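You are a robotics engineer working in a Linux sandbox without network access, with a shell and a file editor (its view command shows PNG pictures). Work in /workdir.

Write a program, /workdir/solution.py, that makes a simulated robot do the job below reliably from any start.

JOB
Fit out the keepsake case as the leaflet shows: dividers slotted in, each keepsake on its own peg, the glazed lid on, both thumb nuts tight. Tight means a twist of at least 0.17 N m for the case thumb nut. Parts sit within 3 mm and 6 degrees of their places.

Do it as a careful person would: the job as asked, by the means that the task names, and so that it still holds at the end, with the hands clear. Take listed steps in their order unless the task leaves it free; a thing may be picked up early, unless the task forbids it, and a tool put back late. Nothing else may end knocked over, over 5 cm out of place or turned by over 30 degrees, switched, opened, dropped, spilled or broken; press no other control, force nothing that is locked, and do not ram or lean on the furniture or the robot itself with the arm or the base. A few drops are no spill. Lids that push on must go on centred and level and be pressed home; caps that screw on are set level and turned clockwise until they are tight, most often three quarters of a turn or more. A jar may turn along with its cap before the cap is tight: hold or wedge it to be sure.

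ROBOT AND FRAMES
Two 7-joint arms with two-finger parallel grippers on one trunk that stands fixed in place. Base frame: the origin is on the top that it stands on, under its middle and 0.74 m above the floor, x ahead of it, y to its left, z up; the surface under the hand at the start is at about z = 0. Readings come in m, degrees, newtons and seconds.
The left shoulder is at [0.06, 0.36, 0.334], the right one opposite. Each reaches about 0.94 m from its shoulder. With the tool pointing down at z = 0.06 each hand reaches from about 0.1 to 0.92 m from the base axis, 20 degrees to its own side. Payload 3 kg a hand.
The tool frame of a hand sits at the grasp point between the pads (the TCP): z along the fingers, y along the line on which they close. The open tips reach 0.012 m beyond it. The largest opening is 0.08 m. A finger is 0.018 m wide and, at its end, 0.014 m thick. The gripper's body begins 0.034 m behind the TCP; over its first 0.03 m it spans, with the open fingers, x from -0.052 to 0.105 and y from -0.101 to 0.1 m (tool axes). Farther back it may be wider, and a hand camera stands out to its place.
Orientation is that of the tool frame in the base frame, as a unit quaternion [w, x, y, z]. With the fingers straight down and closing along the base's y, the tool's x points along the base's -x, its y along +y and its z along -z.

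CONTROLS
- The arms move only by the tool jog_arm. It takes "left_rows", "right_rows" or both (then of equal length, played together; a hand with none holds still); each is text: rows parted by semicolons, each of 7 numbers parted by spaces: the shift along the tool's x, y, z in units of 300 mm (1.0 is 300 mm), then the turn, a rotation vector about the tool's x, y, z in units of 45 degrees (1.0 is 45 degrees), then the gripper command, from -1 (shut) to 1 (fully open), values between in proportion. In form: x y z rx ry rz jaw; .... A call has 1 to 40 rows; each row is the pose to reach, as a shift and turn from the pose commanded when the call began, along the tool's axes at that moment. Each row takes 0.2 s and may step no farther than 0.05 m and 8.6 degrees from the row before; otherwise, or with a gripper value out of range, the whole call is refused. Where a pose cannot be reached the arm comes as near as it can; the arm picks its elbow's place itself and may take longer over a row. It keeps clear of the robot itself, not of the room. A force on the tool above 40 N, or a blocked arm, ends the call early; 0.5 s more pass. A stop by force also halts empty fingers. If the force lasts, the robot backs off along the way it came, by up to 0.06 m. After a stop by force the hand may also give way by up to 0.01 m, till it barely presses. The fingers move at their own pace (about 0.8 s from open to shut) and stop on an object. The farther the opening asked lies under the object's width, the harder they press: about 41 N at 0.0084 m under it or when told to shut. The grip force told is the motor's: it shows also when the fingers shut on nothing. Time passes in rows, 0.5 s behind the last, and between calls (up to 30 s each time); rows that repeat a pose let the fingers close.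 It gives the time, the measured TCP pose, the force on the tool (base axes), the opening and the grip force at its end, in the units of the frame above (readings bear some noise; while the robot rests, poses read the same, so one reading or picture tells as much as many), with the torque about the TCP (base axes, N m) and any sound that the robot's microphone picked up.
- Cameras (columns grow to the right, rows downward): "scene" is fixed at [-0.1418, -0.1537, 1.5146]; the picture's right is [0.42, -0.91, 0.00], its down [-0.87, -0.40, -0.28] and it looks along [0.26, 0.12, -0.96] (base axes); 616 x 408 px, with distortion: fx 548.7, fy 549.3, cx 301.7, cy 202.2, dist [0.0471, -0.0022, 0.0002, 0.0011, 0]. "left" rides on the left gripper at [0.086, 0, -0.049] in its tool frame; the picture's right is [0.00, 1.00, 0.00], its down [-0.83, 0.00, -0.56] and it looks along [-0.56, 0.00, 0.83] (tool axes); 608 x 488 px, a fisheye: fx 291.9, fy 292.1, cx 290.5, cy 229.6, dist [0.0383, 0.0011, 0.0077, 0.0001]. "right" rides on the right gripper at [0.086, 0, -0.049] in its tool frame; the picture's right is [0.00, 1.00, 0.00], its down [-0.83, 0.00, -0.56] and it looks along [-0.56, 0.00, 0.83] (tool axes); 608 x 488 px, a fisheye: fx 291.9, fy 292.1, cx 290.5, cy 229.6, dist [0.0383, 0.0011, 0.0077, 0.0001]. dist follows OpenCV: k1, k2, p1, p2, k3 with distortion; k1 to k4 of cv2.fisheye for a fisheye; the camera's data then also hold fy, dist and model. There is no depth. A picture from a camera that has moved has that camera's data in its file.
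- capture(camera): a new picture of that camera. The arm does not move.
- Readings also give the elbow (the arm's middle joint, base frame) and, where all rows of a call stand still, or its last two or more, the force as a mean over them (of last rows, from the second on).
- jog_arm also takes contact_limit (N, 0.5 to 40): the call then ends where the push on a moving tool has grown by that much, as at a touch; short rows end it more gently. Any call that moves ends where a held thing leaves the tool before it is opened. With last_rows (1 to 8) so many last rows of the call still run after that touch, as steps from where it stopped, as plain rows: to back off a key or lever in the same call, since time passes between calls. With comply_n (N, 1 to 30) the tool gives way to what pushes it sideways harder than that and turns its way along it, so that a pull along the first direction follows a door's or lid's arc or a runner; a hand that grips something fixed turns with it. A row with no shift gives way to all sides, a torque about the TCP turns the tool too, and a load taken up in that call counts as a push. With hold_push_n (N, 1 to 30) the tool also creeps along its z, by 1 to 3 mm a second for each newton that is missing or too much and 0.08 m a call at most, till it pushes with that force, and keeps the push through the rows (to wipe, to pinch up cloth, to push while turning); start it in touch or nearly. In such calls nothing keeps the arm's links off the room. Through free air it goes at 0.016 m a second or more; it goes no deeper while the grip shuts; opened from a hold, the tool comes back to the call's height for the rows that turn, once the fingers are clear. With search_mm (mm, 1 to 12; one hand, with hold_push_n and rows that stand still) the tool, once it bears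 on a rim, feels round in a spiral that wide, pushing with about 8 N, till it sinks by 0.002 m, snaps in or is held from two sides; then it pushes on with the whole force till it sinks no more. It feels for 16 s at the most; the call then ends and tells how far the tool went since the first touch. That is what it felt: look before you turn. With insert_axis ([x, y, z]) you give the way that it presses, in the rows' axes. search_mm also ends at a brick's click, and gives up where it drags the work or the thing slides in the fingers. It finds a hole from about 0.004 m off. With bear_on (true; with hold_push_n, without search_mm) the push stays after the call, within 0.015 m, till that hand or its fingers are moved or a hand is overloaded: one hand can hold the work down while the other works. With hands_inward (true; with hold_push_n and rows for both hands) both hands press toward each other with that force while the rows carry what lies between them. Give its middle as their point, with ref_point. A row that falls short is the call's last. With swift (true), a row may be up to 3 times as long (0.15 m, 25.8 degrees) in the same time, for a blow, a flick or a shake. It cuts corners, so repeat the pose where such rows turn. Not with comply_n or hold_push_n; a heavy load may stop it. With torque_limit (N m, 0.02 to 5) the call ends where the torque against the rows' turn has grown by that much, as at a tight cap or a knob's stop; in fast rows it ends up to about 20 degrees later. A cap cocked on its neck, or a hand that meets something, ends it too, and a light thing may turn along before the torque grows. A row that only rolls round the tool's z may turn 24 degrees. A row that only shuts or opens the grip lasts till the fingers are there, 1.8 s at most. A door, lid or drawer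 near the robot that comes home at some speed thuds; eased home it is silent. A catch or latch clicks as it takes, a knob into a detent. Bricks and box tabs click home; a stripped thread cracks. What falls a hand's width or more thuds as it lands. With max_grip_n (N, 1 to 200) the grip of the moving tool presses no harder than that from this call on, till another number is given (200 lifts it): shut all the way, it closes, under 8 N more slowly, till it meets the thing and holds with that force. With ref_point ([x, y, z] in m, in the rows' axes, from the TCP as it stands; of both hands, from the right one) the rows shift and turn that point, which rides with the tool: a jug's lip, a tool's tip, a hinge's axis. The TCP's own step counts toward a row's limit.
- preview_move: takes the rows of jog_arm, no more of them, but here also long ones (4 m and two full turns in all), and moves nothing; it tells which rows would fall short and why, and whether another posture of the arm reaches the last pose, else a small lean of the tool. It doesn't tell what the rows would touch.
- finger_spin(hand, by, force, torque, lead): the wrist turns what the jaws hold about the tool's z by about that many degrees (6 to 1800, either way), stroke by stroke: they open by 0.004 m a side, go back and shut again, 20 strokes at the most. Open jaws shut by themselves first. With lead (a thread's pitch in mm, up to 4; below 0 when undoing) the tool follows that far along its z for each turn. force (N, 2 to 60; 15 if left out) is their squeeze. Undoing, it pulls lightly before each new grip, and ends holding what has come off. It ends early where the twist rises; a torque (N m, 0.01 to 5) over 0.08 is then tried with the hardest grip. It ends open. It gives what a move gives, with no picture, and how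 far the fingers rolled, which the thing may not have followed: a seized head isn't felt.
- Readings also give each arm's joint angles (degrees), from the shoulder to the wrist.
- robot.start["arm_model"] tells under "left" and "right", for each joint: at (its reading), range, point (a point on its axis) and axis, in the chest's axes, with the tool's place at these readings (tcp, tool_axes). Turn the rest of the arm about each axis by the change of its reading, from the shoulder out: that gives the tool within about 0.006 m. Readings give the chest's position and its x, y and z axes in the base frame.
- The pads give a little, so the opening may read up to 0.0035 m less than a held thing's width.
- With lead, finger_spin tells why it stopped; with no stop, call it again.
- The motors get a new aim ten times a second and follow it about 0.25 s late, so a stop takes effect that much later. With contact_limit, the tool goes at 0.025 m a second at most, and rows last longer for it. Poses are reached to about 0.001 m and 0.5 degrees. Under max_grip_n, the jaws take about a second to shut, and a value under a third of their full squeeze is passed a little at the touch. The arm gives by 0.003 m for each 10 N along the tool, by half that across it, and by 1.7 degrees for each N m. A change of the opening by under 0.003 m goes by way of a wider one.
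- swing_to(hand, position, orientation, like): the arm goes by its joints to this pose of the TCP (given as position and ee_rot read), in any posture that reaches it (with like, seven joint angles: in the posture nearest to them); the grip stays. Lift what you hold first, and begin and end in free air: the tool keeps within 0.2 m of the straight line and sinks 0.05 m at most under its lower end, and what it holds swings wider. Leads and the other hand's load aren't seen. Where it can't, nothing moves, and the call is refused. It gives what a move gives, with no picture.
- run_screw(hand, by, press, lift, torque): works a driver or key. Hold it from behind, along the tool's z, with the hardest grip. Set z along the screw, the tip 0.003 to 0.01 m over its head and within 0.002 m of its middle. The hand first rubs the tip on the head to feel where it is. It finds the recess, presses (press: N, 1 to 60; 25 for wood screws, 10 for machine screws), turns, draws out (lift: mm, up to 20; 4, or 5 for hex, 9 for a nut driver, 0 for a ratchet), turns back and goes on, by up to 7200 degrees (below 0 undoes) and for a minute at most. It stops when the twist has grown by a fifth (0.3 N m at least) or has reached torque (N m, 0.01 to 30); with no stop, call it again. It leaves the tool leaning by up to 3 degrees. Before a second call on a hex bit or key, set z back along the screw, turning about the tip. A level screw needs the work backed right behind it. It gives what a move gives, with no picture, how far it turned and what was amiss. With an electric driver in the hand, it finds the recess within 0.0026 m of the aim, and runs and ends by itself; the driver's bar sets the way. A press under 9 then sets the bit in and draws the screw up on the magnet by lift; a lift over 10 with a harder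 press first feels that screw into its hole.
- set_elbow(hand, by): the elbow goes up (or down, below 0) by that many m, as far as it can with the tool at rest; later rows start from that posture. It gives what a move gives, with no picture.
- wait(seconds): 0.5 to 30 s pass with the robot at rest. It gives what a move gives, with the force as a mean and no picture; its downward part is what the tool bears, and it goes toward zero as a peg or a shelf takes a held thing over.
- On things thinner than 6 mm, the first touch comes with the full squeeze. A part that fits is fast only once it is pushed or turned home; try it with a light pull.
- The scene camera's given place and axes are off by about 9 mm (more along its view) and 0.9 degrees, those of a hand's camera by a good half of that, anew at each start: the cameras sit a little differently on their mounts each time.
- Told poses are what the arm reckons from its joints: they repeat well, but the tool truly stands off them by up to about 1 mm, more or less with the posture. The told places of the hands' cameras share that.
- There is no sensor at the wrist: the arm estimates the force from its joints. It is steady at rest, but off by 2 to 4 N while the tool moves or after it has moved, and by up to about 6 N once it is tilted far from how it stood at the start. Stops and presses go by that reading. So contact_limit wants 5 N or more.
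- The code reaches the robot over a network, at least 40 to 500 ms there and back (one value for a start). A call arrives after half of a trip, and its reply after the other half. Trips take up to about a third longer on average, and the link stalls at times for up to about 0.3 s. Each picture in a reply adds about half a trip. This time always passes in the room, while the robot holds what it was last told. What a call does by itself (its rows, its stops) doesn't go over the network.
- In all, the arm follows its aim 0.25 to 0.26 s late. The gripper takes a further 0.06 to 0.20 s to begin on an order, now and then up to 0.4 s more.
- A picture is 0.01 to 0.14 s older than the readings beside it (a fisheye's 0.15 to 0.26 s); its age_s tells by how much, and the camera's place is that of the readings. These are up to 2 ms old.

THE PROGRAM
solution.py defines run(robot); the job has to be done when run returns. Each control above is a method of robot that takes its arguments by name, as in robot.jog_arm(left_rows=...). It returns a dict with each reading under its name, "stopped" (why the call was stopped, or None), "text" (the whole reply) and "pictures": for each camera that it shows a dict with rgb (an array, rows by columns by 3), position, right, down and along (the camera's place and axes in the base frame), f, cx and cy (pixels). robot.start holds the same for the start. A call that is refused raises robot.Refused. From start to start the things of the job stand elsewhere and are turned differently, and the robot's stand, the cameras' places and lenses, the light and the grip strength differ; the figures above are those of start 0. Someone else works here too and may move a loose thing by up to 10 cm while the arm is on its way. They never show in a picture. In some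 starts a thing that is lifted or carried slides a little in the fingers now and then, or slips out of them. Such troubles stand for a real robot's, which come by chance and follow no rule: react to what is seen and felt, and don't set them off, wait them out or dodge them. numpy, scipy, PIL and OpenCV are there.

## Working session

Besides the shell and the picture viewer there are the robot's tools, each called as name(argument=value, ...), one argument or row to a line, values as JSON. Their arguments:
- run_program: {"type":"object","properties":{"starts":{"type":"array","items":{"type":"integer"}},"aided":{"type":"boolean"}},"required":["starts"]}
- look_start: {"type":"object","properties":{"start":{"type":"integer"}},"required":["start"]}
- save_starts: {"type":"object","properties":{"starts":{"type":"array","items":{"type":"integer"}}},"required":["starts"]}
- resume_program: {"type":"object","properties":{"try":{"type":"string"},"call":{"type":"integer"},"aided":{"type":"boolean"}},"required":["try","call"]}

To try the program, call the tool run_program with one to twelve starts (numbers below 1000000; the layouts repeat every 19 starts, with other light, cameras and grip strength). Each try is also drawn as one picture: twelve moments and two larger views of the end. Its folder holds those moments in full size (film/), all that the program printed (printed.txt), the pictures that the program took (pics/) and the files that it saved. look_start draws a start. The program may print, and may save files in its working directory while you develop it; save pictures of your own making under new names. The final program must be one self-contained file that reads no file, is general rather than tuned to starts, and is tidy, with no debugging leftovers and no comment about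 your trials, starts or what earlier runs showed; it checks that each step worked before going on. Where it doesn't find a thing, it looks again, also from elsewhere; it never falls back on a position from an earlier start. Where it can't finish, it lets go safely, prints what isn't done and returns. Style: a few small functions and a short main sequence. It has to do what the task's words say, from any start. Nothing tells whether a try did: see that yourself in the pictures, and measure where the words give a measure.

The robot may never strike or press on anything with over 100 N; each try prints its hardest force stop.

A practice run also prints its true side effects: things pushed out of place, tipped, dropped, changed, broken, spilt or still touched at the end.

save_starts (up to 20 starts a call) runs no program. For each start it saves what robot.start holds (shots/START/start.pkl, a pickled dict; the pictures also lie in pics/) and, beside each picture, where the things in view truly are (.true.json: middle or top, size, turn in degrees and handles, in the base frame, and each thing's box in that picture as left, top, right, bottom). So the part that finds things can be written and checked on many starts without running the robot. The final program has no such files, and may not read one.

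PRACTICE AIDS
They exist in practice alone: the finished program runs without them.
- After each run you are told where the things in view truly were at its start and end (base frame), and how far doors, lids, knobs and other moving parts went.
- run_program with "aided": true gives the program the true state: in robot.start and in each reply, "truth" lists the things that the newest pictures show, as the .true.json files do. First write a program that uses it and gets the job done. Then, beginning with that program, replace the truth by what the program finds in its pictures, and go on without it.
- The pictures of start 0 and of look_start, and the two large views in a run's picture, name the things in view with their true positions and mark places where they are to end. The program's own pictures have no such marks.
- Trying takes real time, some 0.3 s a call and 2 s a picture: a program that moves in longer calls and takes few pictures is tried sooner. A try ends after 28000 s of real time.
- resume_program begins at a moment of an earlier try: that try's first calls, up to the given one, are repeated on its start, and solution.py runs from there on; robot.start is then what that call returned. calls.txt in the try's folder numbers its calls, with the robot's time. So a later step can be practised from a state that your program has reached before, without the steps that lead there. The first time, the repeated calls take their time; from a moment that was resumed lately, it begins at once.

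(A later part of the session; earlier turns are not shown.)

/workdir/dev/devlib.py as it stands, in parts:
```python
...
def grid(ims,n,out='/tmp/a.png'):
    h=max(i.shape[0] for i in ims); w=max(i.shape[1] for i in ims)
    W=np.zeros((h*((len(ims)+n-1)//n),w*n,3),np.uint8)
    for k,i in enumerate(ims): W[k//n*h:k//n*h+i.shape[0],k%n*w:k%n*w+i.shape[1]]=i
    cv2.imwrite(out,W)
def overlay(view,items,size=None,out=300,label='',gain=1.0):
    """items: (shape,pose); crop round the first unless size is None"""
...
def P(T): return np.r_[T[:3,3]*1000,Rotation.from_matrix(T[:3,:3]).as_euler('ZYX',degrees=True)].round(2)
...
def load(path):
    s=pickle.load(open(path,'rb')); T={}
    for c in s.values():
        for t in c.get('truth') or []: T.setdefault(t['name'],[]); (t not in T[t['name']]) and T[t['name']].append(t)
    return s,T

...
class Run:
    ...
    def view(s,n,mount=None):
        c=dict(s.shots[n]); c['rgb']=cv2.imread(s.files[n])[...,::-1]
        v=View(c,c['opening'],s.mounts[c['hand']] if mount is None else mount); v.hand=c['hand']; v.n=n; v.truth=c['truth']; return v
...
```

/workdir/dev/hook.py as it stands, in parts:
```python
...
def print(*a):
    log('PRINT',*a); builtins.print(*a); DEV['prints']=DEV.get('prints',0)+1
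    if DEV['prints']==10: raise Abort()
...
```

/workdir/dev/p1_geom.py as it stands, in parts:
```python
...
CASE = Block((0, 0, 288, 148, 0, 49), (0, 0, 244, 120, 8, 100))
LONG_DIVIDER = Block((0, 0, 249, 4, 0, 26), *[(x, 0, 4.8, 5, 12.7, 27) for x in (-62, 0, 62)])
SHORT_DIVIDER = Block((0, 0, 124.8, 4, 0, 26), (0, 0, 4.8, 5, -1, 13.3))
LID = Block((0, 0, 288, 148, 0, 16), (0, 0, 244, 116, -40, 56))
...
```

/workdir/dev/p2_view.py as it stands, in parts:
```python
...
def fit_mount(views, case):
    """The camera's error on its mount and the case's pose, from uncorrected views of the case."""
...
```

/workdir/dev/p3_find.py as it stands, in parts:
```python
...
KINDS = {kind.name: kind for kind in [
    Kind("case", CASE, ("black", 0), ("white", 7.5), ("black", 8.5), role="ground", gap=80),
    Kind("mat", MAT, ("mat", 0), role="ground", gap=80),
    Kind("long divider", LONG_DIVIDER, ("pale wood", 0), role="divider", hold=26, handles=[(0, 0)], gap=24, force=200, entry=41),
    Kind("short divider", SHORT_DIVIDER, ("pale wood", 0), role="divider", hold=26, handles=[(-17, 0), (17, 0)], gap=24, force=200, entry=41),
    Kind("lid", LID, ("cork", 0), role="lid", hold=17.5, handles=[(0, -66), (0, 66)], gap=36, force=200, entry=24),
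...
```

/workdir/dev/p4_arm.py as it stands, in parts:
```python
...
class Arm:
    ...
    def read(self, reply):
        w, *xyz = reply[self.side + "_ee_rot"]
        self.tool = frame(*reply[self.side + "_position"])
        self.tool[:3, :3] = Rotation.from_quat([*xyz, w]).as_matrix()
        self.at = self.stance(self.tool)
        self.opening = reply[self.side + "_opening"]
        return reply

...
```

```bash
cd /workdir/runs; cut -d'|' -f1 021_start4/log.txt | grep -v -e ' preview ' | awk 'NR>17' | sed 's/look_at_load change/LAL/; s/, / /g' | cut -c1-150 | head -190
```

```text
#62 t80 make_out mat [339.9 117.2 -0.1 -180.0 -0.0 -0.0] case [399.8 116.7 9.0 -89.9 0.0 0.0] 
#62 t80 ===== long divider cpu 51
#64 t113 approach left [282.1 116.7 35.3 -90.0 0.0 0.0] direct True 
#69 t118 close_in TROUBLE the bottle cork is no longer where it was 1.00/121 1.00/121
#69 t118 take TROUBLE the bottle cork is no longer where it was 1.00/121 1.00/121
#69 t118 PRINT long divider: the bottle cork is no longer where it was
#96 t155 search bottle cork at [497.0 -197.0 27.0] err [-0.4 -0.4 0.2] tilt 0/0 
#96 t155 search chess pawn at [125.0 -12.0 9.0] err [-1.3 -0.4 -1.2] tilt 101/99 
#96 t155 search toy lighthouse at [290.0 -268.0 12.0] err [-0.1 0.2 0.5] tilt 89/92 
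#96 t155 make_out mat [339.9 117.2 -0.1 -180.0 -0.0 -0.0] case [399.7 116.8 9.0 -90.0 0.0 0.0] 
#108 t184 search long divider at [283.0 118.0 22.0] err [0.5 0.7 -0.2] tilt 0/0 
#108 t184 look_closer at [283.0 118.0 22.0] err [0.5 0.7 -0.2] tilt 0/0 doubtful False 
#110 t190 approach right [282.5 117.7 34.8 90.2 0.0 -0.0] direct True 
#119 t200 close_in at [283.0 118.0 22.0] err [0.6 1.5 -0.1] tilt 0/0 
#122 t205 take width 3.6 in hand [-0.1 0.0 -25.4 180.0 -0.2 -0.0] 
#126 t208 LAL [-0.1 0.2 0.0 -0.1 0.0 0.1] at [400.0 117.0 80.0] err [0.1 1.7 0.2] tilt 0/0 
#126 t208 take_aim goal [400.1 116.9 43.1 90.1 -0.2 0.1] case [400.7 117.4 9.0 -90.0] [0.4 0.118 0.046] 
#128 t213 lower left -0.4 lag [0.1 1.5 -0.4 0.2] F [1.1 4.8 3.7] 
#130 t214 LAL [1.1 0.1 -1.0 0.1 -2.7 0.5] at [400.0 118.0 63.0] err [0.3 0.7 -0.8] tilt 3/3 
#131 t218 lower left 19.9 lag [1.0 1.0 19.9 0.1] F [0.5 0.5 2.6] 
#131 t218 goes_in MISS 
#136 t223 LAL [3.1 0.1 1.3 0.1 -7.0 0.1] at [400.0 115.0 81.0] err [0.5 0.1 -0.5] tilt 7/7 
#140 t227 LAL [0.1 0.0 -0.0 -0.0 0.0 0.0] at [400.0 117.0 79.0] err [-0.3 -0.1 0.3] tilt 0/1 
#140 t227 take_aim goal [399.9 116.6 43.2 89.9 -9.9 0.6] case [400.3 116.7 9.0 -89.9] [0.4 0.117 0.046] 
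#142 t231 lower left -1.3 lag [0.0 1.0 -1.3 0.1] F [1.2 5.2 3.8] 
#144 t232 LAL [1.1 -0.1 -0.3 -0.1 -3.3 -0.2] at [400.0 117.0 63.0] err [0.0 0.0 -0.9] tilt 3/4 
#145 t236 lower left 19.7 lag [0.1 1.0 19.7 0.0] F [0.4 1.0 1.8] 
#145 t236 goes_in MISS 
#150 t241 LAL [2.5 -0.3 1.1 -0.0 -5.2 -0.6] at [400.0 115.0 80.0] err [0.6 -0.3 0.3] tilt 5/7 
#154 t244 LAL [0.4 0.2 -0.5 -0.1 -1.2 0.2] at [400.0 116.0 79.0] err [-0.1 -1.1 0.4] tilt 1/2 
#154 t244 take_aim goal [399.7 115.9 42.9 90.2 -19.5 0.0] case [400.0 116.5 9.0 -90.0] [0.4 0.117 0.046] 
#156 t248 lower left -1.0 lag [-0.1 0.1 -1.0 -0.1] F [0.6 5.8 4.0] 
#158 t250 LAL [7.8 0.1 1.2 -0.1 -18.0 0.2] at [399.0 111.0 63.0] err [0.4 -3.5 0.1] tilt 18/4 
#158 t250 goes_in MISS 
#159 t252 take_aim TROUBLE no hand finds room to get there 
#159 t252 PRINT long divider: no hand finds room to get there
#165 t264 lower left 11.8 lag [0.3 0.6 11.8 -0.1] F [-0.3 0.5 2.7] 
#168 t268 set_down BAD at [380.0 -160.0 35.0] err [-18.6 -273.5 -28.0] tilt 2/4 
#172 t272 TRUTH-CHANGE long divider [0.399 0.114 0.063] -> [0.377 -0.154 0.022] tilt 0
#180 t286 search long divider at [377.0 -153.0 22.0] err [0.4 0.8 -0.3] tilt 0/0 
#180 t286 look_closer at [377.0 -153.0 22.0] err [0.4 0.8 -0.3] tilt 0/0 doubtful False 
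#182 t291 approach right [377.5 -153.2 34.7 119.4 -0.0 0.3] direct True 
#191 t302 close_in at [377.0 -154.0 22.0] err [0.2 0.5 -0.1] tilt 0/0 
#194 t306 take width 3.4 in hand [-0.0 -0.0 -26.1 179.8 0.1 0.0] 
#198 t311 LAL [-0.0 0.3 -0.0 0.1 0.0 0.1] at [400.0 116.0 80.0] err [-0.2 0.4 -0.4] tilt 0/1 
#198 t311 take_aim goal [399.6 116.7 43.2 90.2 0.1 0.2] case [400.0 116.8 9.0 -89.9] [0.4 0.117 0.046] 
#200 t315 lower left -2.7 lag [-0.3 0.0 -2.7 0.1] F [2.3 -0.2 1.2] 
#202 t316 LAL [-0.0 -0.1 -0.0 -0.0 0.0 -0.1] at [400.0 117.0 61.0] err [-0.1 0.2 -0.6] tilt 0/1 
#203 t323 lower left -0.5 lag [0.3 0.4 -0.5 0.1] F [-0.4 -3.0 5.3] 
#209 t330 check_seat at [400.0 117.0 30.0] err [0.0 -1.2 0.0] tilt 0/0 fit [-0.8 0.2 0.2 -0.0 -0.0 -0.1] 
#209 t330 ===== short divider cpu 74
#211 t333 approach right [190.0 133.5 34.8 90.1 -0.0 0.0] direct True 
#220 t344 close_in at [190.0 117.0 22.0] err [0.3 -0.1 -0.3] tilt 0/0 
#223 t348 take width 3.1 in hand [-16.8 -0.0 -26.2 -180.0 0.1 0.1] 
#227 t353 LAL [0.5 -0.1 -0.0 -0.2 0.0 -0.2] at [400.0 179.0 80.0] err [-0.6 -0.0 -0.5] tilt 0/0 
#227 t353 take_aim goal [382.7 179.9 42.7 180.4 -0.0 0.1] case [400.4 117.8 9.0 -89.7] [0.4 0.117 0.046] 
#229 t358 lower left -1.9 lag [0.3 -0.1 -1.9 -0.1] F [0.3 -0.8 1.0] 
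#231 t359 LAL [-0.0 -0.2 -0.0 -0.1 0.0 -0.2] at [400.0 180.0 62.0] err [0.4 -0.4 -0.5] tilt 0/0 
#232 t365 lower left 3.4 lag [-0.0 -0.5 3.4 -0.1] F [-0.7 -1.1 0.4] 
#238 t372 check_seat at [400.0 180.0 30.0] err [0.1 0.8 0.0] tilt 0/1 fit [-0.0 -0.2 -0.0 -0.1 -0.0 -0.3] 
#238 t372 ===== short divider cpu 76
#240 t376 approach right [235.0 19.5 34.8 90.0 -0.0 0.0] direct True 
#249 t387 close_in at [235.0 37.0 22.0] err [-0.5 0.3 -0.1] tilt 0/0 
#252 t391 take width 3.4 in hand [16.8 0.0 -25.7 180.0 -0.2 -0.0] 
#256 t397 LAL [1.0 0.1 -0.0 0.0 0.0 0.1] at [402.0 56.0 80.0] err [1.0 0.0 -0.1] tilt 0/0 
#256 t397 take_aim goal [416.1 54.7 42.5 180.0 -0.2 0.1] case [400.1 116.9 9.0 -89.9] [0.4 0.117 0.046] 
#258 t401 lower left -2.1 lag [0.6 0.3 -2.1 0.0] F [0.8 1.3 0.3] 
#260 t402 LAL [-0.0 -0.0 -0.0 0.0 -0.0 0.0] at [401.0 55.0 62.0] err [0.9 0.0 -0.3] tilt 0/0 
#261 t408 lower left 3.4 lag [0.9 0.5 3.4 0.2] F [-0.8 -0.7 2.6] 
#267 t416 check_seat at [400.0 55.0 30.0] err [-0.8 -0.1 0.0] tilt 0/0 fit [0.0 -0.1 0.1 0.1 0.0 -0.1] 
#267 t416 ===== short divider cpu 78
#269 t420 approach right [234.8 213.3 35.0 90.1 0.0 0.0] direct True 
#278 t430 close_in at [235.0 197.0 22.0] err [0.1 -0.2 -0.2] tilt 0/0 
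#281 t435 take width 3.1 in hand [-18.0 0.0 -26.1 -180.0 -0.3 -0.0] 
#285 t440 LAL [0.2 0.1 0.0 0.0 -0.0 0.0] at [400.0 116.0 80.0] err [-0.3 0.1 -0.3] tilt 0/0 
#285 t440 take_aim goal [381.7 116.9 42.8 179.9 -0.6 -0.0] case [400.3 116.9 9.0 -90.0] [0.4 0.117 0.046] 
#287 t445 lower left -2.4 lag [-0.0 -0.2 -2.4 0.2] F [0.5 -0.1 1.4] 
#289 t446 LAL [0.0 -0.0 -0.0 -0.1 -0.0 -0.1] at [400.0 117.0 61.0] err [-0.2 -0.1 -0.6] tilt 0/0 
#290 t452 lower left 0.2 lag [0.3 0.3 0.2 0.2] F [0.5 -1.0 6.9] 
#296 t460 check_seat at [400.0 117.0 30.0] err [0.3 -0.1 0.0] tilt 0/0 fit [-0.0 0.5 0.2 0.0 0.0 -0.0] 
#296 t460 ===== urchin shell cpu 80
#298 t465 approach right [286.9 -119.6 31.1 90.0 -0.0 0.0] direct True 
#307 t475 close_in at [288.0 -120.0 21.0] err [-0.3 -0.0 0.5] tilt 0/0 
#310 t480 take width 28.6 in hand [0.9 -0.1 -21.5 -90.1 -0.2 0.0] 
#314 t486 LAL [0.2 -1.6 0.4 -0.0 -0.0 1.2] at [432.0 208.0 78.0] err [1.2 -1.6 0.0] tilt 4/4 
#314 t486 take_aim goal [429.1 209.7 37.2 135.1 1.1 -4.8] case [400.2 117.1 9.0 -89.9] [0.4 0.117 0.046] 
#316 t492 lower left 6.6 lag [-0.1 -0.2 6.6 0.0] F [-0.2 -0.6 1.1] 
#316 t492 goes_in MISS 
#321 t498 LAL [-0.0 -0.0 -0.1 -0.0 0.1 -0.0] at [430.0 210.0 77.0] err [1.4 -1.6 -0.0] tilt 4/5 
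#321 t498 take_aim goal [428.8 209.8 37.2 135.2 1.1 -4.9] case [400.5 117.1 9.0 -89.8] [0.4 0.117 0.046] 
#323 t503 lower left 6.4 lag [0.4 -0.3 6.4 -0.1] F [-0.3 -0.5 0.5] 
#323 t503 goes_in MISS 
#328 t509 LAL [-0.0 -0.0 -0.0 -0.0 0.0 -0.0] at [430.0 210.0 77.0] err [1.3 -1.4 0.2] tilt 4/5 
#328 t509 take_aim goal [428.8 209.7 37.2 135.3 1.0 -5.0] case [400.5 117.2 9.0 -89.8] [0.4 0.117 0.046] 
#330 t516 lower left 3.1 lag [0.2 0.3 3.1 -0.0] F [1.2 -1.0 0.3] 
#336 t522 check_seat at [431.0 210.0 28.0] err [1.2 0.3 0.0] tilt 0/0 fit [0.6 -0.8 0.3 0.0 0.1 0.2] 
#336 t522 ===== pine cone cpu 86
#340 t544 approach left [225.4 -245.9 24.4 -165.0 -0.0 0.0] direct True 
#349 t555 close_in at [227.0 -246.0 18.0] err [0.7 0.1 -1.0] tilt 0/0 
#352 t560 take width 24.7 in hand [0.6 -0.0 -25.6 164.9 -0.2 0.1] 
#356 t569 LAL [-0.1 0.0 -0.1 -0.0 0.1 0.0] at [430.0 148.0 85.0] err [-0.5 0.4 -1.0] tilt 0/0 
#356 t569 take_aim goal [429.0 148.1 41.9 0.5 -0.3 0.3] case [399.6 117.0 9.0 -89.7] [0.399 0.117 0.046] 
#358 t575 lower left -0.3 lag [-0.4 -0.2 -0.3 0.4] F [0.4 -1.9 0.6] 
#364 t582 check_seat at [430.0 148.0 36.0] err [0.4 0.2 -0.5] tilt 0/0 fit [0.6 -0.9 -0.1 -0.0 0.3 -0.1] 
#364 t582 ===== thread reel cpu 89
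#367 t617 approach right [604.9 -152.4 30.7 46.8 -27.0 -0.0] direct False 
#376 t628 close_in at [608.0 -151.0 15.0] err [-0.6 0.1 -0.5] tilt 0/0 
#379 t632 take width 25.2 in hand [-12.5 -0.1 -28.3 -50.2 17.7 -20.3] 
#381 t633 LAL [0.1 0.0 0.0 -0.0 -0.1 0.0] at [608.0 -151.0 35.0] err [-0.5 0.0 -0.8] tilt 0/0 
#385 t644 lower left 1.5 lag [0.1 -1.2 1.5 0.1] F [1.0 0.7 1.3] 
#388 t648 set_down BAD at [380.0 -101.0 25.0] err [-229.0 49.8 -11.4] tilt 0/0 
#392 t652 TRUTH-CHANGE thread reel [0.609 -0.151 0.036] -> [0.38 -0.101 0.025] tilt 0
#404 t666 search thread reel at [380.0 -101.0 25.0] err [0.1 0.0 -0.2] tilt 0/0 
#404 t666 look_closer at [380.0 -101.0 25.0] err [0.1 0.0 -0.2] tilt 0/0 doubtful False 
#406 t672 approach right [380.1 -101.0 41.8 90.0 -0.0 0.0] direct True 
#415 t682 close_in at [380.0 -101.0 25.0] err [0.2 0.4 -0.4] tilt 0/0 
#418 t687 take width 25.2 in hand [0.4 0.0 -32.3 -90.2 0.1 -0.2] 
#422 t692 LAL [0.1 -0.3 -0.3 -0.0 -0.1 -0.3] at [430.0 86.0 83.0] err [0.0 0.1 -1.3] tilt 0/0 
#422 t692 take_aim goal [429.9 85.4 49.4 45.8 -0.5 0.0] case [399.4 116.8 9.0 -89.4] [0.399 0.117 0.046] 
#424 t698 lower left -0.8 lag [0.6 0.2 -0.8 -0.1] F [1.0 0.4 4.4] 
#430 t705 check_seat at [431.0 86.0 33.0] err [-0.3 0.1 0.0] tilt 0/0 fit [-0.6 1.4 -1.2 0.0 1.1 2.1] 
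#430 t705 ===== table bell cpu 124
#433 t720 approach left [266.4 -190.3 41.9 -90.0 -0.0 0.0] direct True 
#442 t731 close_in at [267.0 -190.0 27.0] err [-0.1 0.1 -0.5] tilt 0/0 
#445 t736 take width 7.8 in hand [0.7 -0.2 -32.9 90.0 0.3 -0.2] 
#449 t741 LAL [-0.2 1.1 -1.4 -0.0 -0.2 -0.8] at [431.0 26.0 83.0] err [-0.8 0.6 -0.0] tilt 0/1 
#449 t741 take_aim goal [431.5 23.2 51.1 -89.7 0.9 0.1] case [400.2 116.4 9.0 -89.6] [0.4 0.116 0.046] 
#451 t748 lower left -0.0 lag [0.1 0.0 -0.0 -0.1] F [0.6 -2.1 1.2] 
#457 t755 check_seat at [432.0 24.0 35.0] err [-0.2 -0.4 0.0] tilt 0/0 fit [0.5 0.1 -0.3 -0.0 -0.2 -0.0] 
#457 t755 ===== bottle cork cpu 127
#459 t759 approach left [496.6 -197.4 42.7 -90.0 0.0 0.0] direct True 
#468 t769 close_in at [497.0 -198.0 26.0] err [-0.2 -0.9 -0.9] tilt 0/0 
#471 t774 take width 26.3 in hand [0.0 -0.1 -32.8 89.8 0.2 -0.1] 
#475 t779 LAL [0.0 0.2 -0.1 0.0 -0.0 0.1] at [368.0 209.0 83.0] err [0.2 -0.1 -0.9] tilt 0/1 
#475 t779 take_aim goal [368.1 208.9 48.9 -44.4 -0.0 0.1] case [400.0 115.8 9.0 -89.7] [0.4 0.116 0.046] 
#477 t786 lower left 0.5 lag [0.4 -0.7 0.5 -0.0] F [1.2 -2.4 0.8] 
#483 t793 check_seat at [368.0 209.0 34.0] err [0.5 -0.3 -0.5] tilt 0/0 fit [-0.1 -0.4 -0.0 -0.0 -0.3 0.5] 
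#483 t793 ===== chess pawn cpu 130
#500 t814 search chess pawn at [126.0 -12.0 9.0] err [-0.5 -0.1 -0.9] tilt 101/99 
#500 t814 look_closer at [126.0 -12.0 9.0] err [-0.5 -0.1 -0.9] tilt 101/99 doubtful False 
#502 t824 approach left [119.6 -12.2 14.9 -179.5 -0.0 -0.0] direct False 
#511 t834 close_in at [125.0 -12.0 9.0] err [-0.6 0.2 -1.1] tilt 99/99 
#514 t840 take width 16.6 in hand [-24.8 0.1 -2.5 138.2 75.2 139.5] 
#516 t841 LAL [-0.9 -0.8 0.1 -0.7 0.0 -0.4] at [125.0 -11.0 29.0] err [-0.6 0.6 -0.6] tilt 98/99 
#520 t854 lower left -2.2 lag [0.1 0.4 -2.2 0.0] F [0.9 -2.0 1.8] 
#523 t859 set_down BAD at [260.0 -160.0 18.0] err [134.1 -147.6 -12.3] tilt 89/99 
#527 t863 TRUTH-CHANGE chess pawn [0.126 -0.012 0.03] -> [0.262 -0.159 0.019] tilt 99
#537 t877 search chess pawn at [262.0 -160.0 18.0] err [0.3 -0.7 -0.6] tilt 100/99 
#537 t877 look_closer at [262.0 -160.0 18.0] err [0.3 -0.7 -0.6] tilt 100/99 doubtful False 
#539 t890 approach left [262.4 -165.6 24.2 -89.7 -0.0 0.0] direct False 
#548 t900 close_in at [262.0 -160.0 18.0] err [0.4 -1.1 -1.2] tilt 100/99 
#551 t905 take width 16.6 in hand [-24.6 0.0 -2.8 164.7 78.9 164.9] 
#553 t906 LAL [-0.3 -0.4 -0.7 0.1 -0.7 -0.4] at [262.0 -160.0 38.0] err [-1.1 -0.6 -1.2] tilt 99/99 
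#557 t916 lower left -0.5 lag [0.0 -0.6 -0.5 0.2] F [1.1 -2.6 4.1] 
#560 t920 set_down at [260.0 -161.0 19.0] err [-3.0 -1.6 -19.8] tilt 91/99 
#564 t924 TRUTH-CHANGE chess pawn [0.263 -0.159 0.039] -> [0.261 -0.161 0.019] tilt 99
#572 t937 search chess pawn at [260.0 -162.0 19.0] err [-0.5 -0.7 -0.3] tilt 100/99 
#572 t937 look_closer at [260.0 -162.0 19.0] err [-0.5 -0.7 -0.3] tilt 100/99 doubtful False 
#574 t950 approach left [260.4 -167.6 24.6 -90.7 -0.0 -0.0] direct False 
#583 t960 close_in at [260.0 -162.0 18.0] err [-0.5 -0.9 -1.1] tilt 101/99 
#586 t965 take width 16.6 in hand [-24.6 -0.0 -2.3 -163.6 79.5 -163.9] 
#588 t966 LAL [-0.7 -0.7 -1.3 -0.7 6.6 -0.6] at [260.0 -160.0 37.0] err [-1.2 1.1 -1.8] tilt 108/99 
#592 t976 lower left -0.5 lag [-0.1 -0.8 -0.5 -0.2] F [2.3 -3.0 2.1] 
#595 t980 set_down at [260.0 -161.0 19.0] err [-1.1 0.2 -20.0] tilt 91/99 
#599 t984 TRUTH-CHANGE chess pawn [0.261 -0.161 0.039] -> [0.261 -0.163 0.019] tilt 99
#607 t998 search chess pawn at [261.0 -164.0 19.0] err [-0.2 -0.6 -0.4] tilt 101/99 
#607 t998 look_closer at [261.0 -164.0 19.0] err [-0.2 -0.6 -0.4] tilt 101/99 doubtful False 
#609 t1012 approach left [260.7 -169.5 24.5 -90.8 -0.0 0.0] direct False 
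#618 t1022 close_in at [261.0 -164.0 18.0] err [0.0 -0.7 -0.9] tilt 101/99 
#621 t1027 take width 16.6 in hand [-24.5 -0.0 -2.1 -172.5 78.8 -172.7] 
#623 t1028 LAL [-0.2 -0.9 -0.6 -1.0 5.5 -0.4] at [260.0 -163.0 37.0] err [-0.9 0.2 -2.3] tilt 106/99 
#627 t1039 lower left -1.0 lag [0.4 -0.8 -1.0 -0.1] F [0.8 -2.6 3.4] 
#630 t1043 set_down at [260.0 -161.0 19.0] err [-0.6 2.2 -20.4] tilt 91/99 
#634 t1047 TRUTH-CHANGE chess pawn [0.261 -0.163 0.039] -> [0.261 -0.162 0.019] tilt 99
#642 t1060 search chess pawn at [261.0 -163.0 19.0] err [-0.3 -0.8 -0.2] tilt 99/99 
#642 t1060 look_closer at [261.0 -163.0 19.0] err [-0.3 -0.8 -0.2] tilt 99/99 doubtful False 
#644 t1073 approach left [260.8 -168.7 24.8 -88.6 -0.0 0.0] direct False 
#653 t1084 close_in at [261.0 -163.0 18.0] err [-0.2 -1.1 -1.2] tilt 101/99 
#656 t1088 take width 16.6 in hand [-24.9 -0.1 -2.7 -178.8 80.7 -178.9] 
#658 t1090 LAL [-1.3 -0.5 -1.4 -0.5 7.2 -0.2] at [260.0 -162.0 37.0] err [-1.0 0.4 -1.6] tilt 108/99 
#662 t1100 lower left -0.3 lag [0.1 -0.5 -0.3 0.0] F [1.3 -4.3 3.9] 
#665 t1104 set_down at [260.0 -160.0 19.0] err [-0.9 1.5 -19.7] tilt 91/99 
#669 t1108 TRUTH-CHANGE chess pawn [0.261 -0.162 0.039] -> [0.26 -0.163 0.019] tilt 99
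#677 t1121 search chess pawn at [260.0 -164.0 19.0] err [0.2 -0.7 -0.4] tilt 100/99 
#677 t1121 look_closer at [260.0 -164.0 19.0] err [0.2 -0.7 -0.4] tilt 100/99 doubtful False 
#679 t1133 approach left [260.2 -169.6 24.5 -90.2 -0.0 0.0] direct False 
#688 t1143 close_in at [260.0 -164.0 18.0] err [0.4 -1.2 -1.1] tilt 100/99 
#691 t1148 take width 16.6 in hand [-24.3 -0.0 -3.2 -149.1 78.0 -149.8] 
#693 t1149 LAL [0.1 -0.4 -0.8 0.8 -1.1 -0.6] at [260.0 -164.0 37.0] err [-0.0 -0.5 -0.6] tilt 99/99 
#697 t1159 lower left -1.3 lag [-0.4 -0.4 -1.3 0.2] F [1.4 -2.5 3.4] 
```

```bash
cd /workdir/runs; cut -d'|' -f1 021_start6/log.txt | grep -v -e ' preview ' | awk 'NR>2' | sed 's/look_at_load change/LAL/; s/, / /g' | cut -c1-150 | grep -v -e 'search.*err \[.\{1,4\} .\{1,4\} .\{1,4\}\] tilt 0/0' | head -75; echo; cut -d'|' -f1 021_start7/log.txt | grep -v -e ' preview ' | sed 's/look_at_load change/LAL/; s/, / /g' | cut -c1-150 | head -32
```

```text
#62 t84 search chess pawn BAD at [579.0 -35.0 13.0] err [-1.3 -5.0 -5.6] tilt 175/0 
#62 t84 search thumb nut at [288.0 -143.0 11.0] err [0.4 -1.7 -0.5] tilt 34/32 
#62 t84 make_out mat [347.5 213.8 -0.2 180.0 0.0 0.0] case [421.3 200.9 9.0 -94.7 0.0 0.0] 
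#62 t84 ===== long divider cpu 54
#65 t128 approach right [289.5 213.6 34.2 90.0 -0.0 -0.0] direct True 
#74 t138 close_in at [289.0 215.0 21.0] err [0.2 0.4 -0.6] tilt 0/0 
#77 t143 take width 3.6 in hand [0.6 -0.0 -26.0 -180.0 0.2 0.1] 
#81 t147 LAL [1.3 0.3 0.0 -0.3 0.0 0.0] at [421.0 199.0 80.0] err [0.4 -0.7 -1.1] tilt 0/0 
#81 t147 take_aim goal [420.9 202.7 42.9 85.3 0.3 0.1] case [421.1 202.1 9.0 -94.8] [0.421 0.202 0.046] 
#83 t151 lower left -0.7 lag [0.4 -0.7 -0.7 0.0] F [-2.0 -3.0 5.4] 
#85 t152 LAL [-0.6 0.0 -1.3 0.0 3.8 -0.0] at [422.0 201.0 62.0] err [-0.4 -1.9 -2.3] tilt 4/3 
#86 t156 lower left 20.1 lag [-0.2 -0.9 20.1 0.0] F [-1.2 -1.6 5.4] 
#86 t156 goes_in MISS 
#91 t161 LAL [-4.8 -0.0 1.5 0.1 8.4 0.1] at [422.0 206.0 81.0] err [-0.0 0.5 -0.9] tilt 8/5 
#95 t165 LAL [-0.1 -0.0 -0.0 0.0 -0.0 -0.0] at [421.0 202.0 79.0] err [0.2 0.4 -0.6] tilt 0/3 
#95 t165 take_aim goal [421.1 203.5 42.8 85.2 12.5 0.3] case [421.2 202.6 9.0 -94.8] [0.421 0.202 0.046] 
#97 t169 lower left -2.5 lag [0.0 0.4 -2.5 -0.2] F [-1.5 0.8 1.7] 
#99 t170 LAL [-0.1 -0.0 -0.0 0.2 -0.0 -0.0] at [421.0 203.0 62.0] err [0.3 0.0 -0.4] tilt 0/3 
#100 t177 lower left -0.3 lag [0.5 0.3 -0.3 0.0] F [-2.6 -3.7 7.3] 
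#106 t184 check_seat at [421.0 203.0 30.0] err [0.2 -0.4 0.0] tilt 0/0 fit [-0.6 0.4 0.3 -0.1 0.0 -0.0] 
#106 t184 ===== short divider cpu 56
#109 t188 approach right [197.4 196.3 34.3 90.0 -0.0 0.0] direct True 
#118 t198 close_in at [197.0 215.0 21.0] err [0.4 0.5 -0.7] tilt 0/0 
#121 t203 take width 3.2 in hand [17.1 -0.0 -25.9 179.9 0.2 0.0] 
#125 t208 LAL [-0.6 -0.3 1.2 0.2 1.5 -0.9] at [427.0 264.0 80.0] err [0.0 0.2 0.3] tilt 1/0 
#125 t208 take_aim goal [409.2 265.9 41.9 -5.1 1.7 -1.0] case [420.9 202.8 9.0 -94.9] [0.421 0.202 0.046] 
#127 t213 lower left -2.8 lag [0.3 0.1 -2.8 0.1] F [-1.1 2.0 2.3] 
#129 t214 LAL [-0.1 0.2 0.0 -0.2 -0.0 -0.1] at [426.0 264.0 61.0] err [0.5 0.2 0.8] tilt 0/2 
#130 t220 lower left 7.5 lag [0.0 0.4 7.5 0.2] F [-2.3 -4.0 5.9] 
#130 t220 goes_in MISS 
#135 t225 LAL [-0.1 -0.2 -0.0 0.2 -0.0 0.0] at [426.0 264.0 80.0] err [0.1 0.5 0.2] tilt 0/2 
#135 t225 take_aim goal [408.1 265.9 41.7 -5.1 1.7 -1.1] case [420.1 202.8 9.0 -94.9] [0.421 0.202 0.046] 
#137 t229 lower left -1.4 lag [0.5 -0.3 -1.4 0.1] F [2.6 2.5 1.3] 
#139 t230 LAL [-6.1 0.1 7.4 0.7 12.5 1.1] at [429.0 264.0 69.0] err [4.1 -0.3 8.0] tilt 12/2 
#139 t230 goes_in MISS 
#140 t232 take_aim TROUBLE no hand finds room to get there 
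#140 t232 PRINT short divider: no hand finds room to get there
#145 t244 set_down TROUBLE the right hand did not get through 
#145 t244 PRINT The hand does not come free: the right hand did not get through
#148 t250 set_down TROUBLE the right hand did not get through 
#148 t250 PRINT short divider: the right hand did not get through
#153 t259 set_down TROUBLE the right hand did not get through 
#153 t259 PRINT The hand does not come free: the right hand did not get through
#156 t265 set_down TROUBLE the right hand did not get through 
#156 t265 PRINT short divider: the right hand did not get through
#161 t274 set_down TROUBLE the right hand did not get through 
#161 t274 PRINT The hand does not come free: the right hand did not get through
#164 t281 set_down TROUBLE the right hand did not get through 
#164 t281 PRINT short divider: the right hand did not get through
#169 t290 set_down TROUBLE the right hand did not get through 
#169 t290 PRINT The hand does not come free: the right hand did not get through
#173 t297 lower left 11.7 lag [0.2 0.2 11.7 -0.3] F [-1.7 3.4 1.6] 
#176 t302 set_down BAD at [320.0 -60.0 33.0] err [78.3 -194.8 10.7] tilt 0/0 
#180 t308 TRUTH-CHANGE short divider [0.242 0.135 0.022] -> [0.317 -0.065 0.022] tilt 0
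#201 t334 make_out mat [347.5 213.8 -0.2 180.0 0.0 0.0] case [420.5 200.8 9.0 -94.6 0.0 0.0] 
#214 t360 look_closer at [318.0 -66.0 22.0] err [1.0 -0.9 -0.5] tilt 0/0 doubtful False 
#216 t365 approach left [309.4 -80.5 34.5 -120.3 0.0 -0.0] direct True 
#225 t376 close_in at [318.0 -66.0 21.0] err [0.9 -0.8 -0.6] tilt 0/0 
#228 t380 take width 3.2 in hand [-17.2 0.0 -26.1 -0.1 -0.2 0.0] 
#232 t388 LAL [0.4 -0.2 0.0 0.0 0.0 0.1] at [426.0 262.0 79.0] err [-0.1 -0.6 -0.7] tilt 0/0 
#232 t388 take_aim goal [441.8 262.5 42.2 -4.6 0.1 -0.1] case [421.1 201.7 9.0 -94.6] [0.42 0.202 0.046] 
#234 t393 lower left -1.7 lag [0.8 -0.1 -1.7 -0.0] F [3.4 -0.8 -0.6] 
#236 t394 LAL [-0.0 0.0 0.0 -0.0 0.0 0.0] at [426.0 263.0 61.0] err [-0.1 -0.1 -0.6] tilt 0/0 
#237 t400 lower left 4.4 lag [0.9 0.4 4.4 0.2] F [1.4 1.1 0.5] 
#237 t400 goes_in MISS 
#242 t406 LAL [0.1 -0.0 0.0 0.0 0.0 -0.0] at [426.0 263.0 80.0] err [0.7 -0.6 -1.2] tilt 0/0 
#242 t406 take_aim goal [441.8 262.2 42.4 -4.6 0.1 -0.1] case [421.0 201.4 9.0 -94.5] [0.42 0.202 0.046] 
#244 t410 lower left -1.6 lag [-0.4 -0.2 -1.6 -0.0] F [2.5 0.3 -3.3] 
#246 t411 LAL [-0.0 0.0 0.0 -0.0 0.0 0.1] at [425.0 264.0 62.0] err [0.1 -0.4 -1.2] tilt 0/0 
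#247 t417 lower left 4.3 lag [-0.2 -0.2 4.3 -0.0] F [0.5 -0.7 0.1] 
#247 t417 goes_in MISS 
#252 t423 LAL [-0.0 -0.0 0.0 0.1 -0.0 -0.0] at [426.0 264.0 80.0] err [0.3 -0.4 -1.1] tilt 0/1 
#252 t423 take_aim goal [441.9 262.4 42.4 -4.7 0.3 -0.3] case [421.1 201.8 9.0 -94.5] [0.42 0.202 0.046] 
#254 t427 lower left -1.9 lag [0.4 0.0 -1.9 -0.1] F [3.2 -0.8 -1.8] 
#256 t428 LAL [0.0 0.0 -0.0 -0.1 0.0 0.0] at [425.0 263.0 62.0] err [-0.4 -0.6 -0.3] tilt 0/1 

#32 t50 calibrate right mount [0.8 0.9 5.8 0.0 -0.2 -0.2] case [406.8 215.1 9.0 -89.8 0.0 0.0] 
#62 t102 calibrate left mount [3.9 5.0 -4.4 -0.3 0.8 -0.2] case [406.7 215.3 9.0 -90.0 0.0 0.0] 
#62 t102 search long divider at [288.0 215.0 22.0] err [-0.5 0.0 -0.3] tilt 0/0 
#62 t102 search short divider at [196.0 215.0 21.0] err [-0.8 -0.1 -0.6] tilt 0/0 
#62 t102 search short divider at [241.0 135.0 22.0] err [-0.9 -0.1 -0.5] tilt 0/0 
#62 t102 search short divider at [241.0 295.0 21.0] err [-1.1 0.1 -0.7] tilt 0/0 
#62 t102 search lid at [386.0 543.0 18.0] err [-0.3 -0.5 0.8] tilt 0/0 
#62 t102 search urchin shell at [589.0 -83.0 11.0] err [-0.5 0.9 -0.1] tilt 0/0 
#62 t102 search pine cone at [265.0 -128.0 27.0] err [-0.4 0.1 -1.4] tilt 0/0 
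#62 t102 search thread reel at [131.0 -28.0 12.0] err [4.0 -1.1 -0.6] tilt 93/90 
#62 t102 search table bell at [246.0 -172.0 17.0] err [-0.6 -0.3 -0.8] tilt 0/0 
#62 t102 search bottle cork at [185.0 -133.0 27.0] err [-0.4 -0.0 -0.4] tilt 0/0 
#62 t102 search chess pawn at [219.0 35.0 27.0] err [-0.8 -0.4 -0.9] tilt 0/0 
#62 t102 search toy lighthouse at [514.0 -119.0 28.0] err [-1.3 0.3 -0.3] tilt 0/0 
#62 t102 search painted egg at [151.0 250.0 17.0] err [-0.7 -0.1 -0.2] tilt 0/0 
#62 t102 search thumb nut at [118.0 -113.0 5.0] err [0.5 -0.4 -0.4] tilt 0/0 
#62 t102 search thumb nut at [89.0 213.0 5.0] err [-0.7 0.1 0.1] tilt 0/0 
#62 t102 make_out mat [346.4 215.6 -0.1 -180.0 -0.0 -0.0] case [406.2 215.2 9.0 -90.0 0.0 0.0] 
#62 t102 ===== long divider cpu 51
#65 t148 approach right [288.5 215.0 34.7 89.9 -0.0 -0.0] direct True 
#73 t159 close_in TROUBLE the painted egg is no longer where it was 0.96/119 1.00/119 1.00/200 1.00/82
#73 t159 take TROUBLE the painted egg is no longer where it was 0.96/119 1.00/119 1.00/200 1.00/82
#73 t159 PRINT long divider: the painted egg is no longer where it was
#100 t206 search painted egg at [152.0 250.0 17.0] err [-0.5 0.0 -0.2] tilt 0/0 
#100 t206 make_out mat [346.4 215.6 -0.1 -180.0 -0.0 -0.0] case [406.3 215.2 9.0 -90.0 0.0 0.0] 
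#119 t236 search long divider at [289.0 215.0 22.0] err [-0.1 0.3 -0.1] tilt 0/0 
#119 t236 look_closer at [289.0 215.0 22.0] err [-0.1 0.3 -0.1] tilt 0/0 doubtful False 
#122 t251 approach right [288.9 215.3 34.9 90.0 -0.0 0.0] direct True 
#130 t262 close_in TROUBLE the painted egg is no longer where it was 0.94/88 0.94/88 1.00/168 1.00/81
#130 t262 take TROUBLE the painted egg is no longer where it was 0.94/88 0.94/88 1.00/168 1.00/81
#130 t262 PRINT long divider: the painted egg is no longer where it was
#157 t310 search painted egg at [151.0 250.0 17.0] err [-0.5 -0.2 -0.2] tilt 0/0 
```

```bash
cd /workdir/dev
python - <<'E'
from devlib import *
ims=[]
for run,n in (('021_start4',126),('021_start6',81),('021_start1',111),('021_start6',125)):
    r=Run(run); m=pickle.load(open(r.dir+'/meta.pkl','rb')); v=r.view(n)
    c,name,ih=[l for l in m['loads'] if l[0]==n][0]
    ims.append(overlay(v,[(KINDS[name].shape,v.tool@ih)],None,608,f'{run} {n}'))
grid(ims,2)
E
```

```text
(no output)
```

View /tmp/a.png

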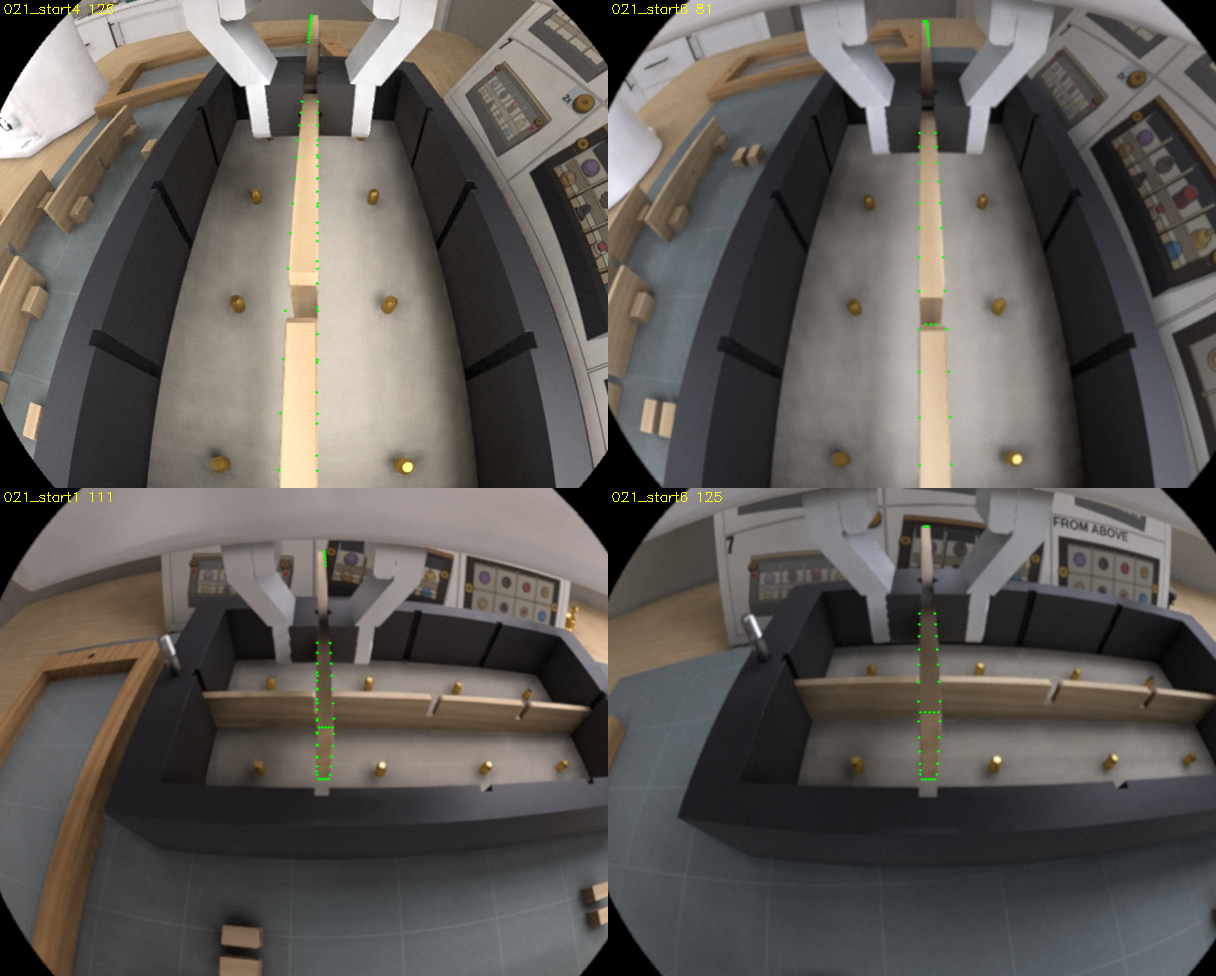

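```bash
cd /workdir/dev; python - <<'E'
from devlib import *
for n,s in (('case',CASE),('lid',LID),('long',LONG_DIVIDER)):
    p=(s.points*1e3).round(1); t=np.abs(s.tangents).argmax(1)
    print(n,sorted({(int(a),)+tuple(np.abs(np.delete(q,a)).tolist()) for q,a in zip(p,t)}))
E
grep -n "CASE = \|^LID = \|LONG_DIVIDER =" bak/017/p1_geom.py; sed -n '/def _creases/,/return np.array(points)/p' bak/017/p1_geom.py | head -5
```

```text
case [(0, 60.0, 8.0), (0, 74.0, 0.0), (0, 74.0, 49.0), (1, 122.0, 8.0), (1, 144.0, 0.0), (1, 144.0, 49.0), (2, 122.0, 60.0), (2, 144.0, 74.0)]
lid [(0, 74.0, 0.0), (0, 74.0, 16.0), (1, 144.0, 0.0), (1, 144.0, 16.0), (2, 122.0, 58.0), (2, 144.0, 74.0)]
long [(0, 2.0, 0.0), (0, 2.0, 26.0), (1, 2.4, 12.7), (1, 59.6, 12.7), (1, 64.4, 12.7), (1, 124.5, 0.0), (1, 124.5, 26.0), (2, 124.5, 2.0)]
187:CASE = Block((0, 0, 288, 148, 0, 49), (0, 0, 244, 120, 8, 100))
188:LONG_DIVIDER = Block((0, 0, 249, 4, 0, 26), *[(x, 0, 4.8, 5, 12.7, 27) for x in (-62, 0, 62)])
190:LID = Block((0, 0, 288, 148, 0, 16), (0, 0, 244, 116, -40, 56))
    def _creases(self):
        points, tangents = [], []
        signs = np.array(list(itertools.product((-1, 1), repeat=2)))
        for (middle, half), axis, sign in itertools.product(zip(self.middles, self.halves), range(3), signs):
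            along, *across = np.roll(np.eye(3), -axis, axis=0)
```

```bash
cd /workdir/dev; python - <<'E'
s=open('p1_geom.py').read()
old=s[s.index("        for (middle, half), axis, sign in itertools.product(zip(self.middles, self.halves), range(3), signs):"):s.index("            along, *across")]
new='''        lows, highs = self.middles - self.halves, self.middles + self.halves
        lows, highs = np.maximum(lows, lows[0]), np.minimum(highs, highs[0])
        for (middle, half), axis, sign in itertools.product(zip((lows + highs) / 2, (highs - lows) / 2), range(3), signs):
'''
s=s.replace(old,new)
open('p1_geom.py','w').write(s)
E
python - <<'E'
from devlib import *
for n,s in (('case',CASE),('lid',LID),('long',LONG_DIVIDER),('short',SHORT_DIVIDER)):
    p=(s.points*1e3).round(1); t=np.abs(s.tangents).argmax(1)
    print(n,len(p),sorted({(int(a),)+tuple(np.abs(np.delete(q,a)).tolist()) for q,a in zip(p,t)}))
g=sys.modules['devlib'].__dict__; o=g['fit_edges']; sup=[]
def fe(*a):
    r=o(*a); sup.append(round(r[1],2)); return r
g['fit_edges']=fe
for st in (0,1,4,6,7):
    r=Run(f'021_start{st}'); ns=sorted(r.shots)
    for grp in (ns[3:7],ns[10:14]):
        vs=[r.view(n,np.eye(4)) for n in grp]; del sup[:]
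        t=[t for t in vs[0].truth if t['name']=='keepsake case'][0]
        t0=time.time(); m,c=fit_mount(vs,r.states[0]['case'])
        print(st,vs[0].hand,grp,'old',P(r.mounts[vs[0].hand]),'new',P(m),P(c)[[0,1,3]],t['centre'],sup,'%.1fs'%(time.time()-t0))
E
```

```text
case 600 [(0, 60.0, 8.0), (0, 60.0, 49.0), (0, 74.0, 0.0), (0, 74.0, 49.0), (1, 122.0, 8.0), (1, 122.0, 49.0), (1, 144.0, 0.0), (1, 144.0, 49.0), (2, 122.0, 60.0), (2, 144.0, 74.0)]
lid 568 [(0, 58.0, 0.0), (0, 58.0, 16.0), (0, 74.0, 0.0), (0, 74.0, 16.0), (1, 122.0, 0.0), (1, 122.0, 16.0), (1, 144.0, 0.0), (1, 144.0, 16.0), (2, 122.0, 58.0), (2, 144.0, 74.0)]
long 350 [(0, 2.0, 0.0), (0, 2.0, 12.7), (0, 2.0, 26.0), (1, 2.4, 12.7), (1, 2.4, 26.0), (1, 59.6, 12.7), (1, 59.6, 26.0), (1, 64.4, 12.7), (1, 64.4, 26.0), (1, 124.5, 0.0), (1, 124.5, 26.0), (2, 2.4, 2.0), (2, 59.6, 2.0), (2, 64.4, 2.0), (2, 124.5, 2.0)]
short 186 [(0, 2.0, 0.0), (0, 2.0, 13.3), (0, 2.0, 26.0), (1, 2.4, 0.0), (1, 2.4, 13.3), (1, 62.4, 0.0), (1, 62.4, 26.0), (2, 2.4, 2.0), (2, 62.4, 2.0)]
0 right [20, 24, 28, 32] old [ 3.8  -2.86 -3.98 -0.38  0.17  0.23] new [ 3.88 -2.85 -3.91 -0.36  0.15  0.25] [406.73 114.63 -90.36] [0.407, 0.115, 0.046] [np.float64(0.91)] 0.5s
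0 left [49, 53, 57, 61] old [-1.18 -2.48  7.5   0.07 -0.04 -0.48] new [-1.37 -2.65  7.7  -0.03  0.03 -0.5 ] [406.52 115.43 -89.81] [0.407, 0.115, 0.046] [np.float64(0.94)] 0.5s
1 right [20, 24, 28, 32] old [ 2.24  1.27 -5.86  0.04 -0.07 -0.25] new [ 2.44  1.35 -5.82  0.13 -0.14 -0.23] [406.84 215.   -90.29] [0.407, 0.215, 0.046] [np.float64(0.88)] 0.4s
1 left [50, 54, 58, 62] old [ 3.51 -5.53 -0.06  0.3   0.14 -0.11] new [ 3.38 -5.49  0.02  0.41  0.11 -0.08] [406.3  214.56 -89.92] [0.407, 0.215, 0.046] [np.float64(0.94)] 0.5s
4 right [20, 24, 28, 32] old [-1.87 -3.51 15.51 -0.15 -0.03 -0.12] new [-1.56 -3.59 15.69 -0.33 -0.07 -0.12] [400.26 117.3  -89.67] [0.4, 0.118, 0.046] [np.float64(0.89)] 0.4s
4 left [50, 54, 58, 62] old [-3.88 -8.46  5.03  0.55  0.09 -0.57] new [-3.93 -8.43  5.1   0.71  0.03 -0.55] [400.35 116.72 -90.24] [0.4, 0.118, 0.046] [np.float64(0.92)] 0.5s
6 right [20, 24, 28, 32] old [ 1.13  0.3  11.45  0.57 -0.16  0.27] new [ 1.42  0.25 11.54  0.72 -0.28  0.26] [420.73 201.91 -94.97] [0.421, 0.202, 0.046] [np.float64(0.85)] 0.5s
6 left [50, 54, 58, 62] old [-2.62 -6.14 -8.74 -0.47 -0.14  0.06] new [-2.96 -6.38 -8.65 -0.38 -0.12  0.02] [421.66 201.13 -94.68] [0.421, 0.202, 0.046] [np.float64(0.89)] 0.5s
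7 right [20, 24, 28, 32] old [ 0.82  0.86  5.77  0.02 -0.24 -0.16] new [ 0.97  0.83  5.87  0.13 -0.32 -0.16] [406.71 214.91 -89.95] [0.407, 0.215, 0.046] [np.float64(0.88)] 0.5s
7 left [50, 54, 58, 62] old [ 3.92  5.02 -4.41 -0.33  0.76 -0.22] new [ 3.88  5.04 -4.3  -0.28  0.74 -0.2 ] [406.72 215.12 -90.04] [0.407, 0.215, 0.046] [np.float64(0.91)] 0.5s
```

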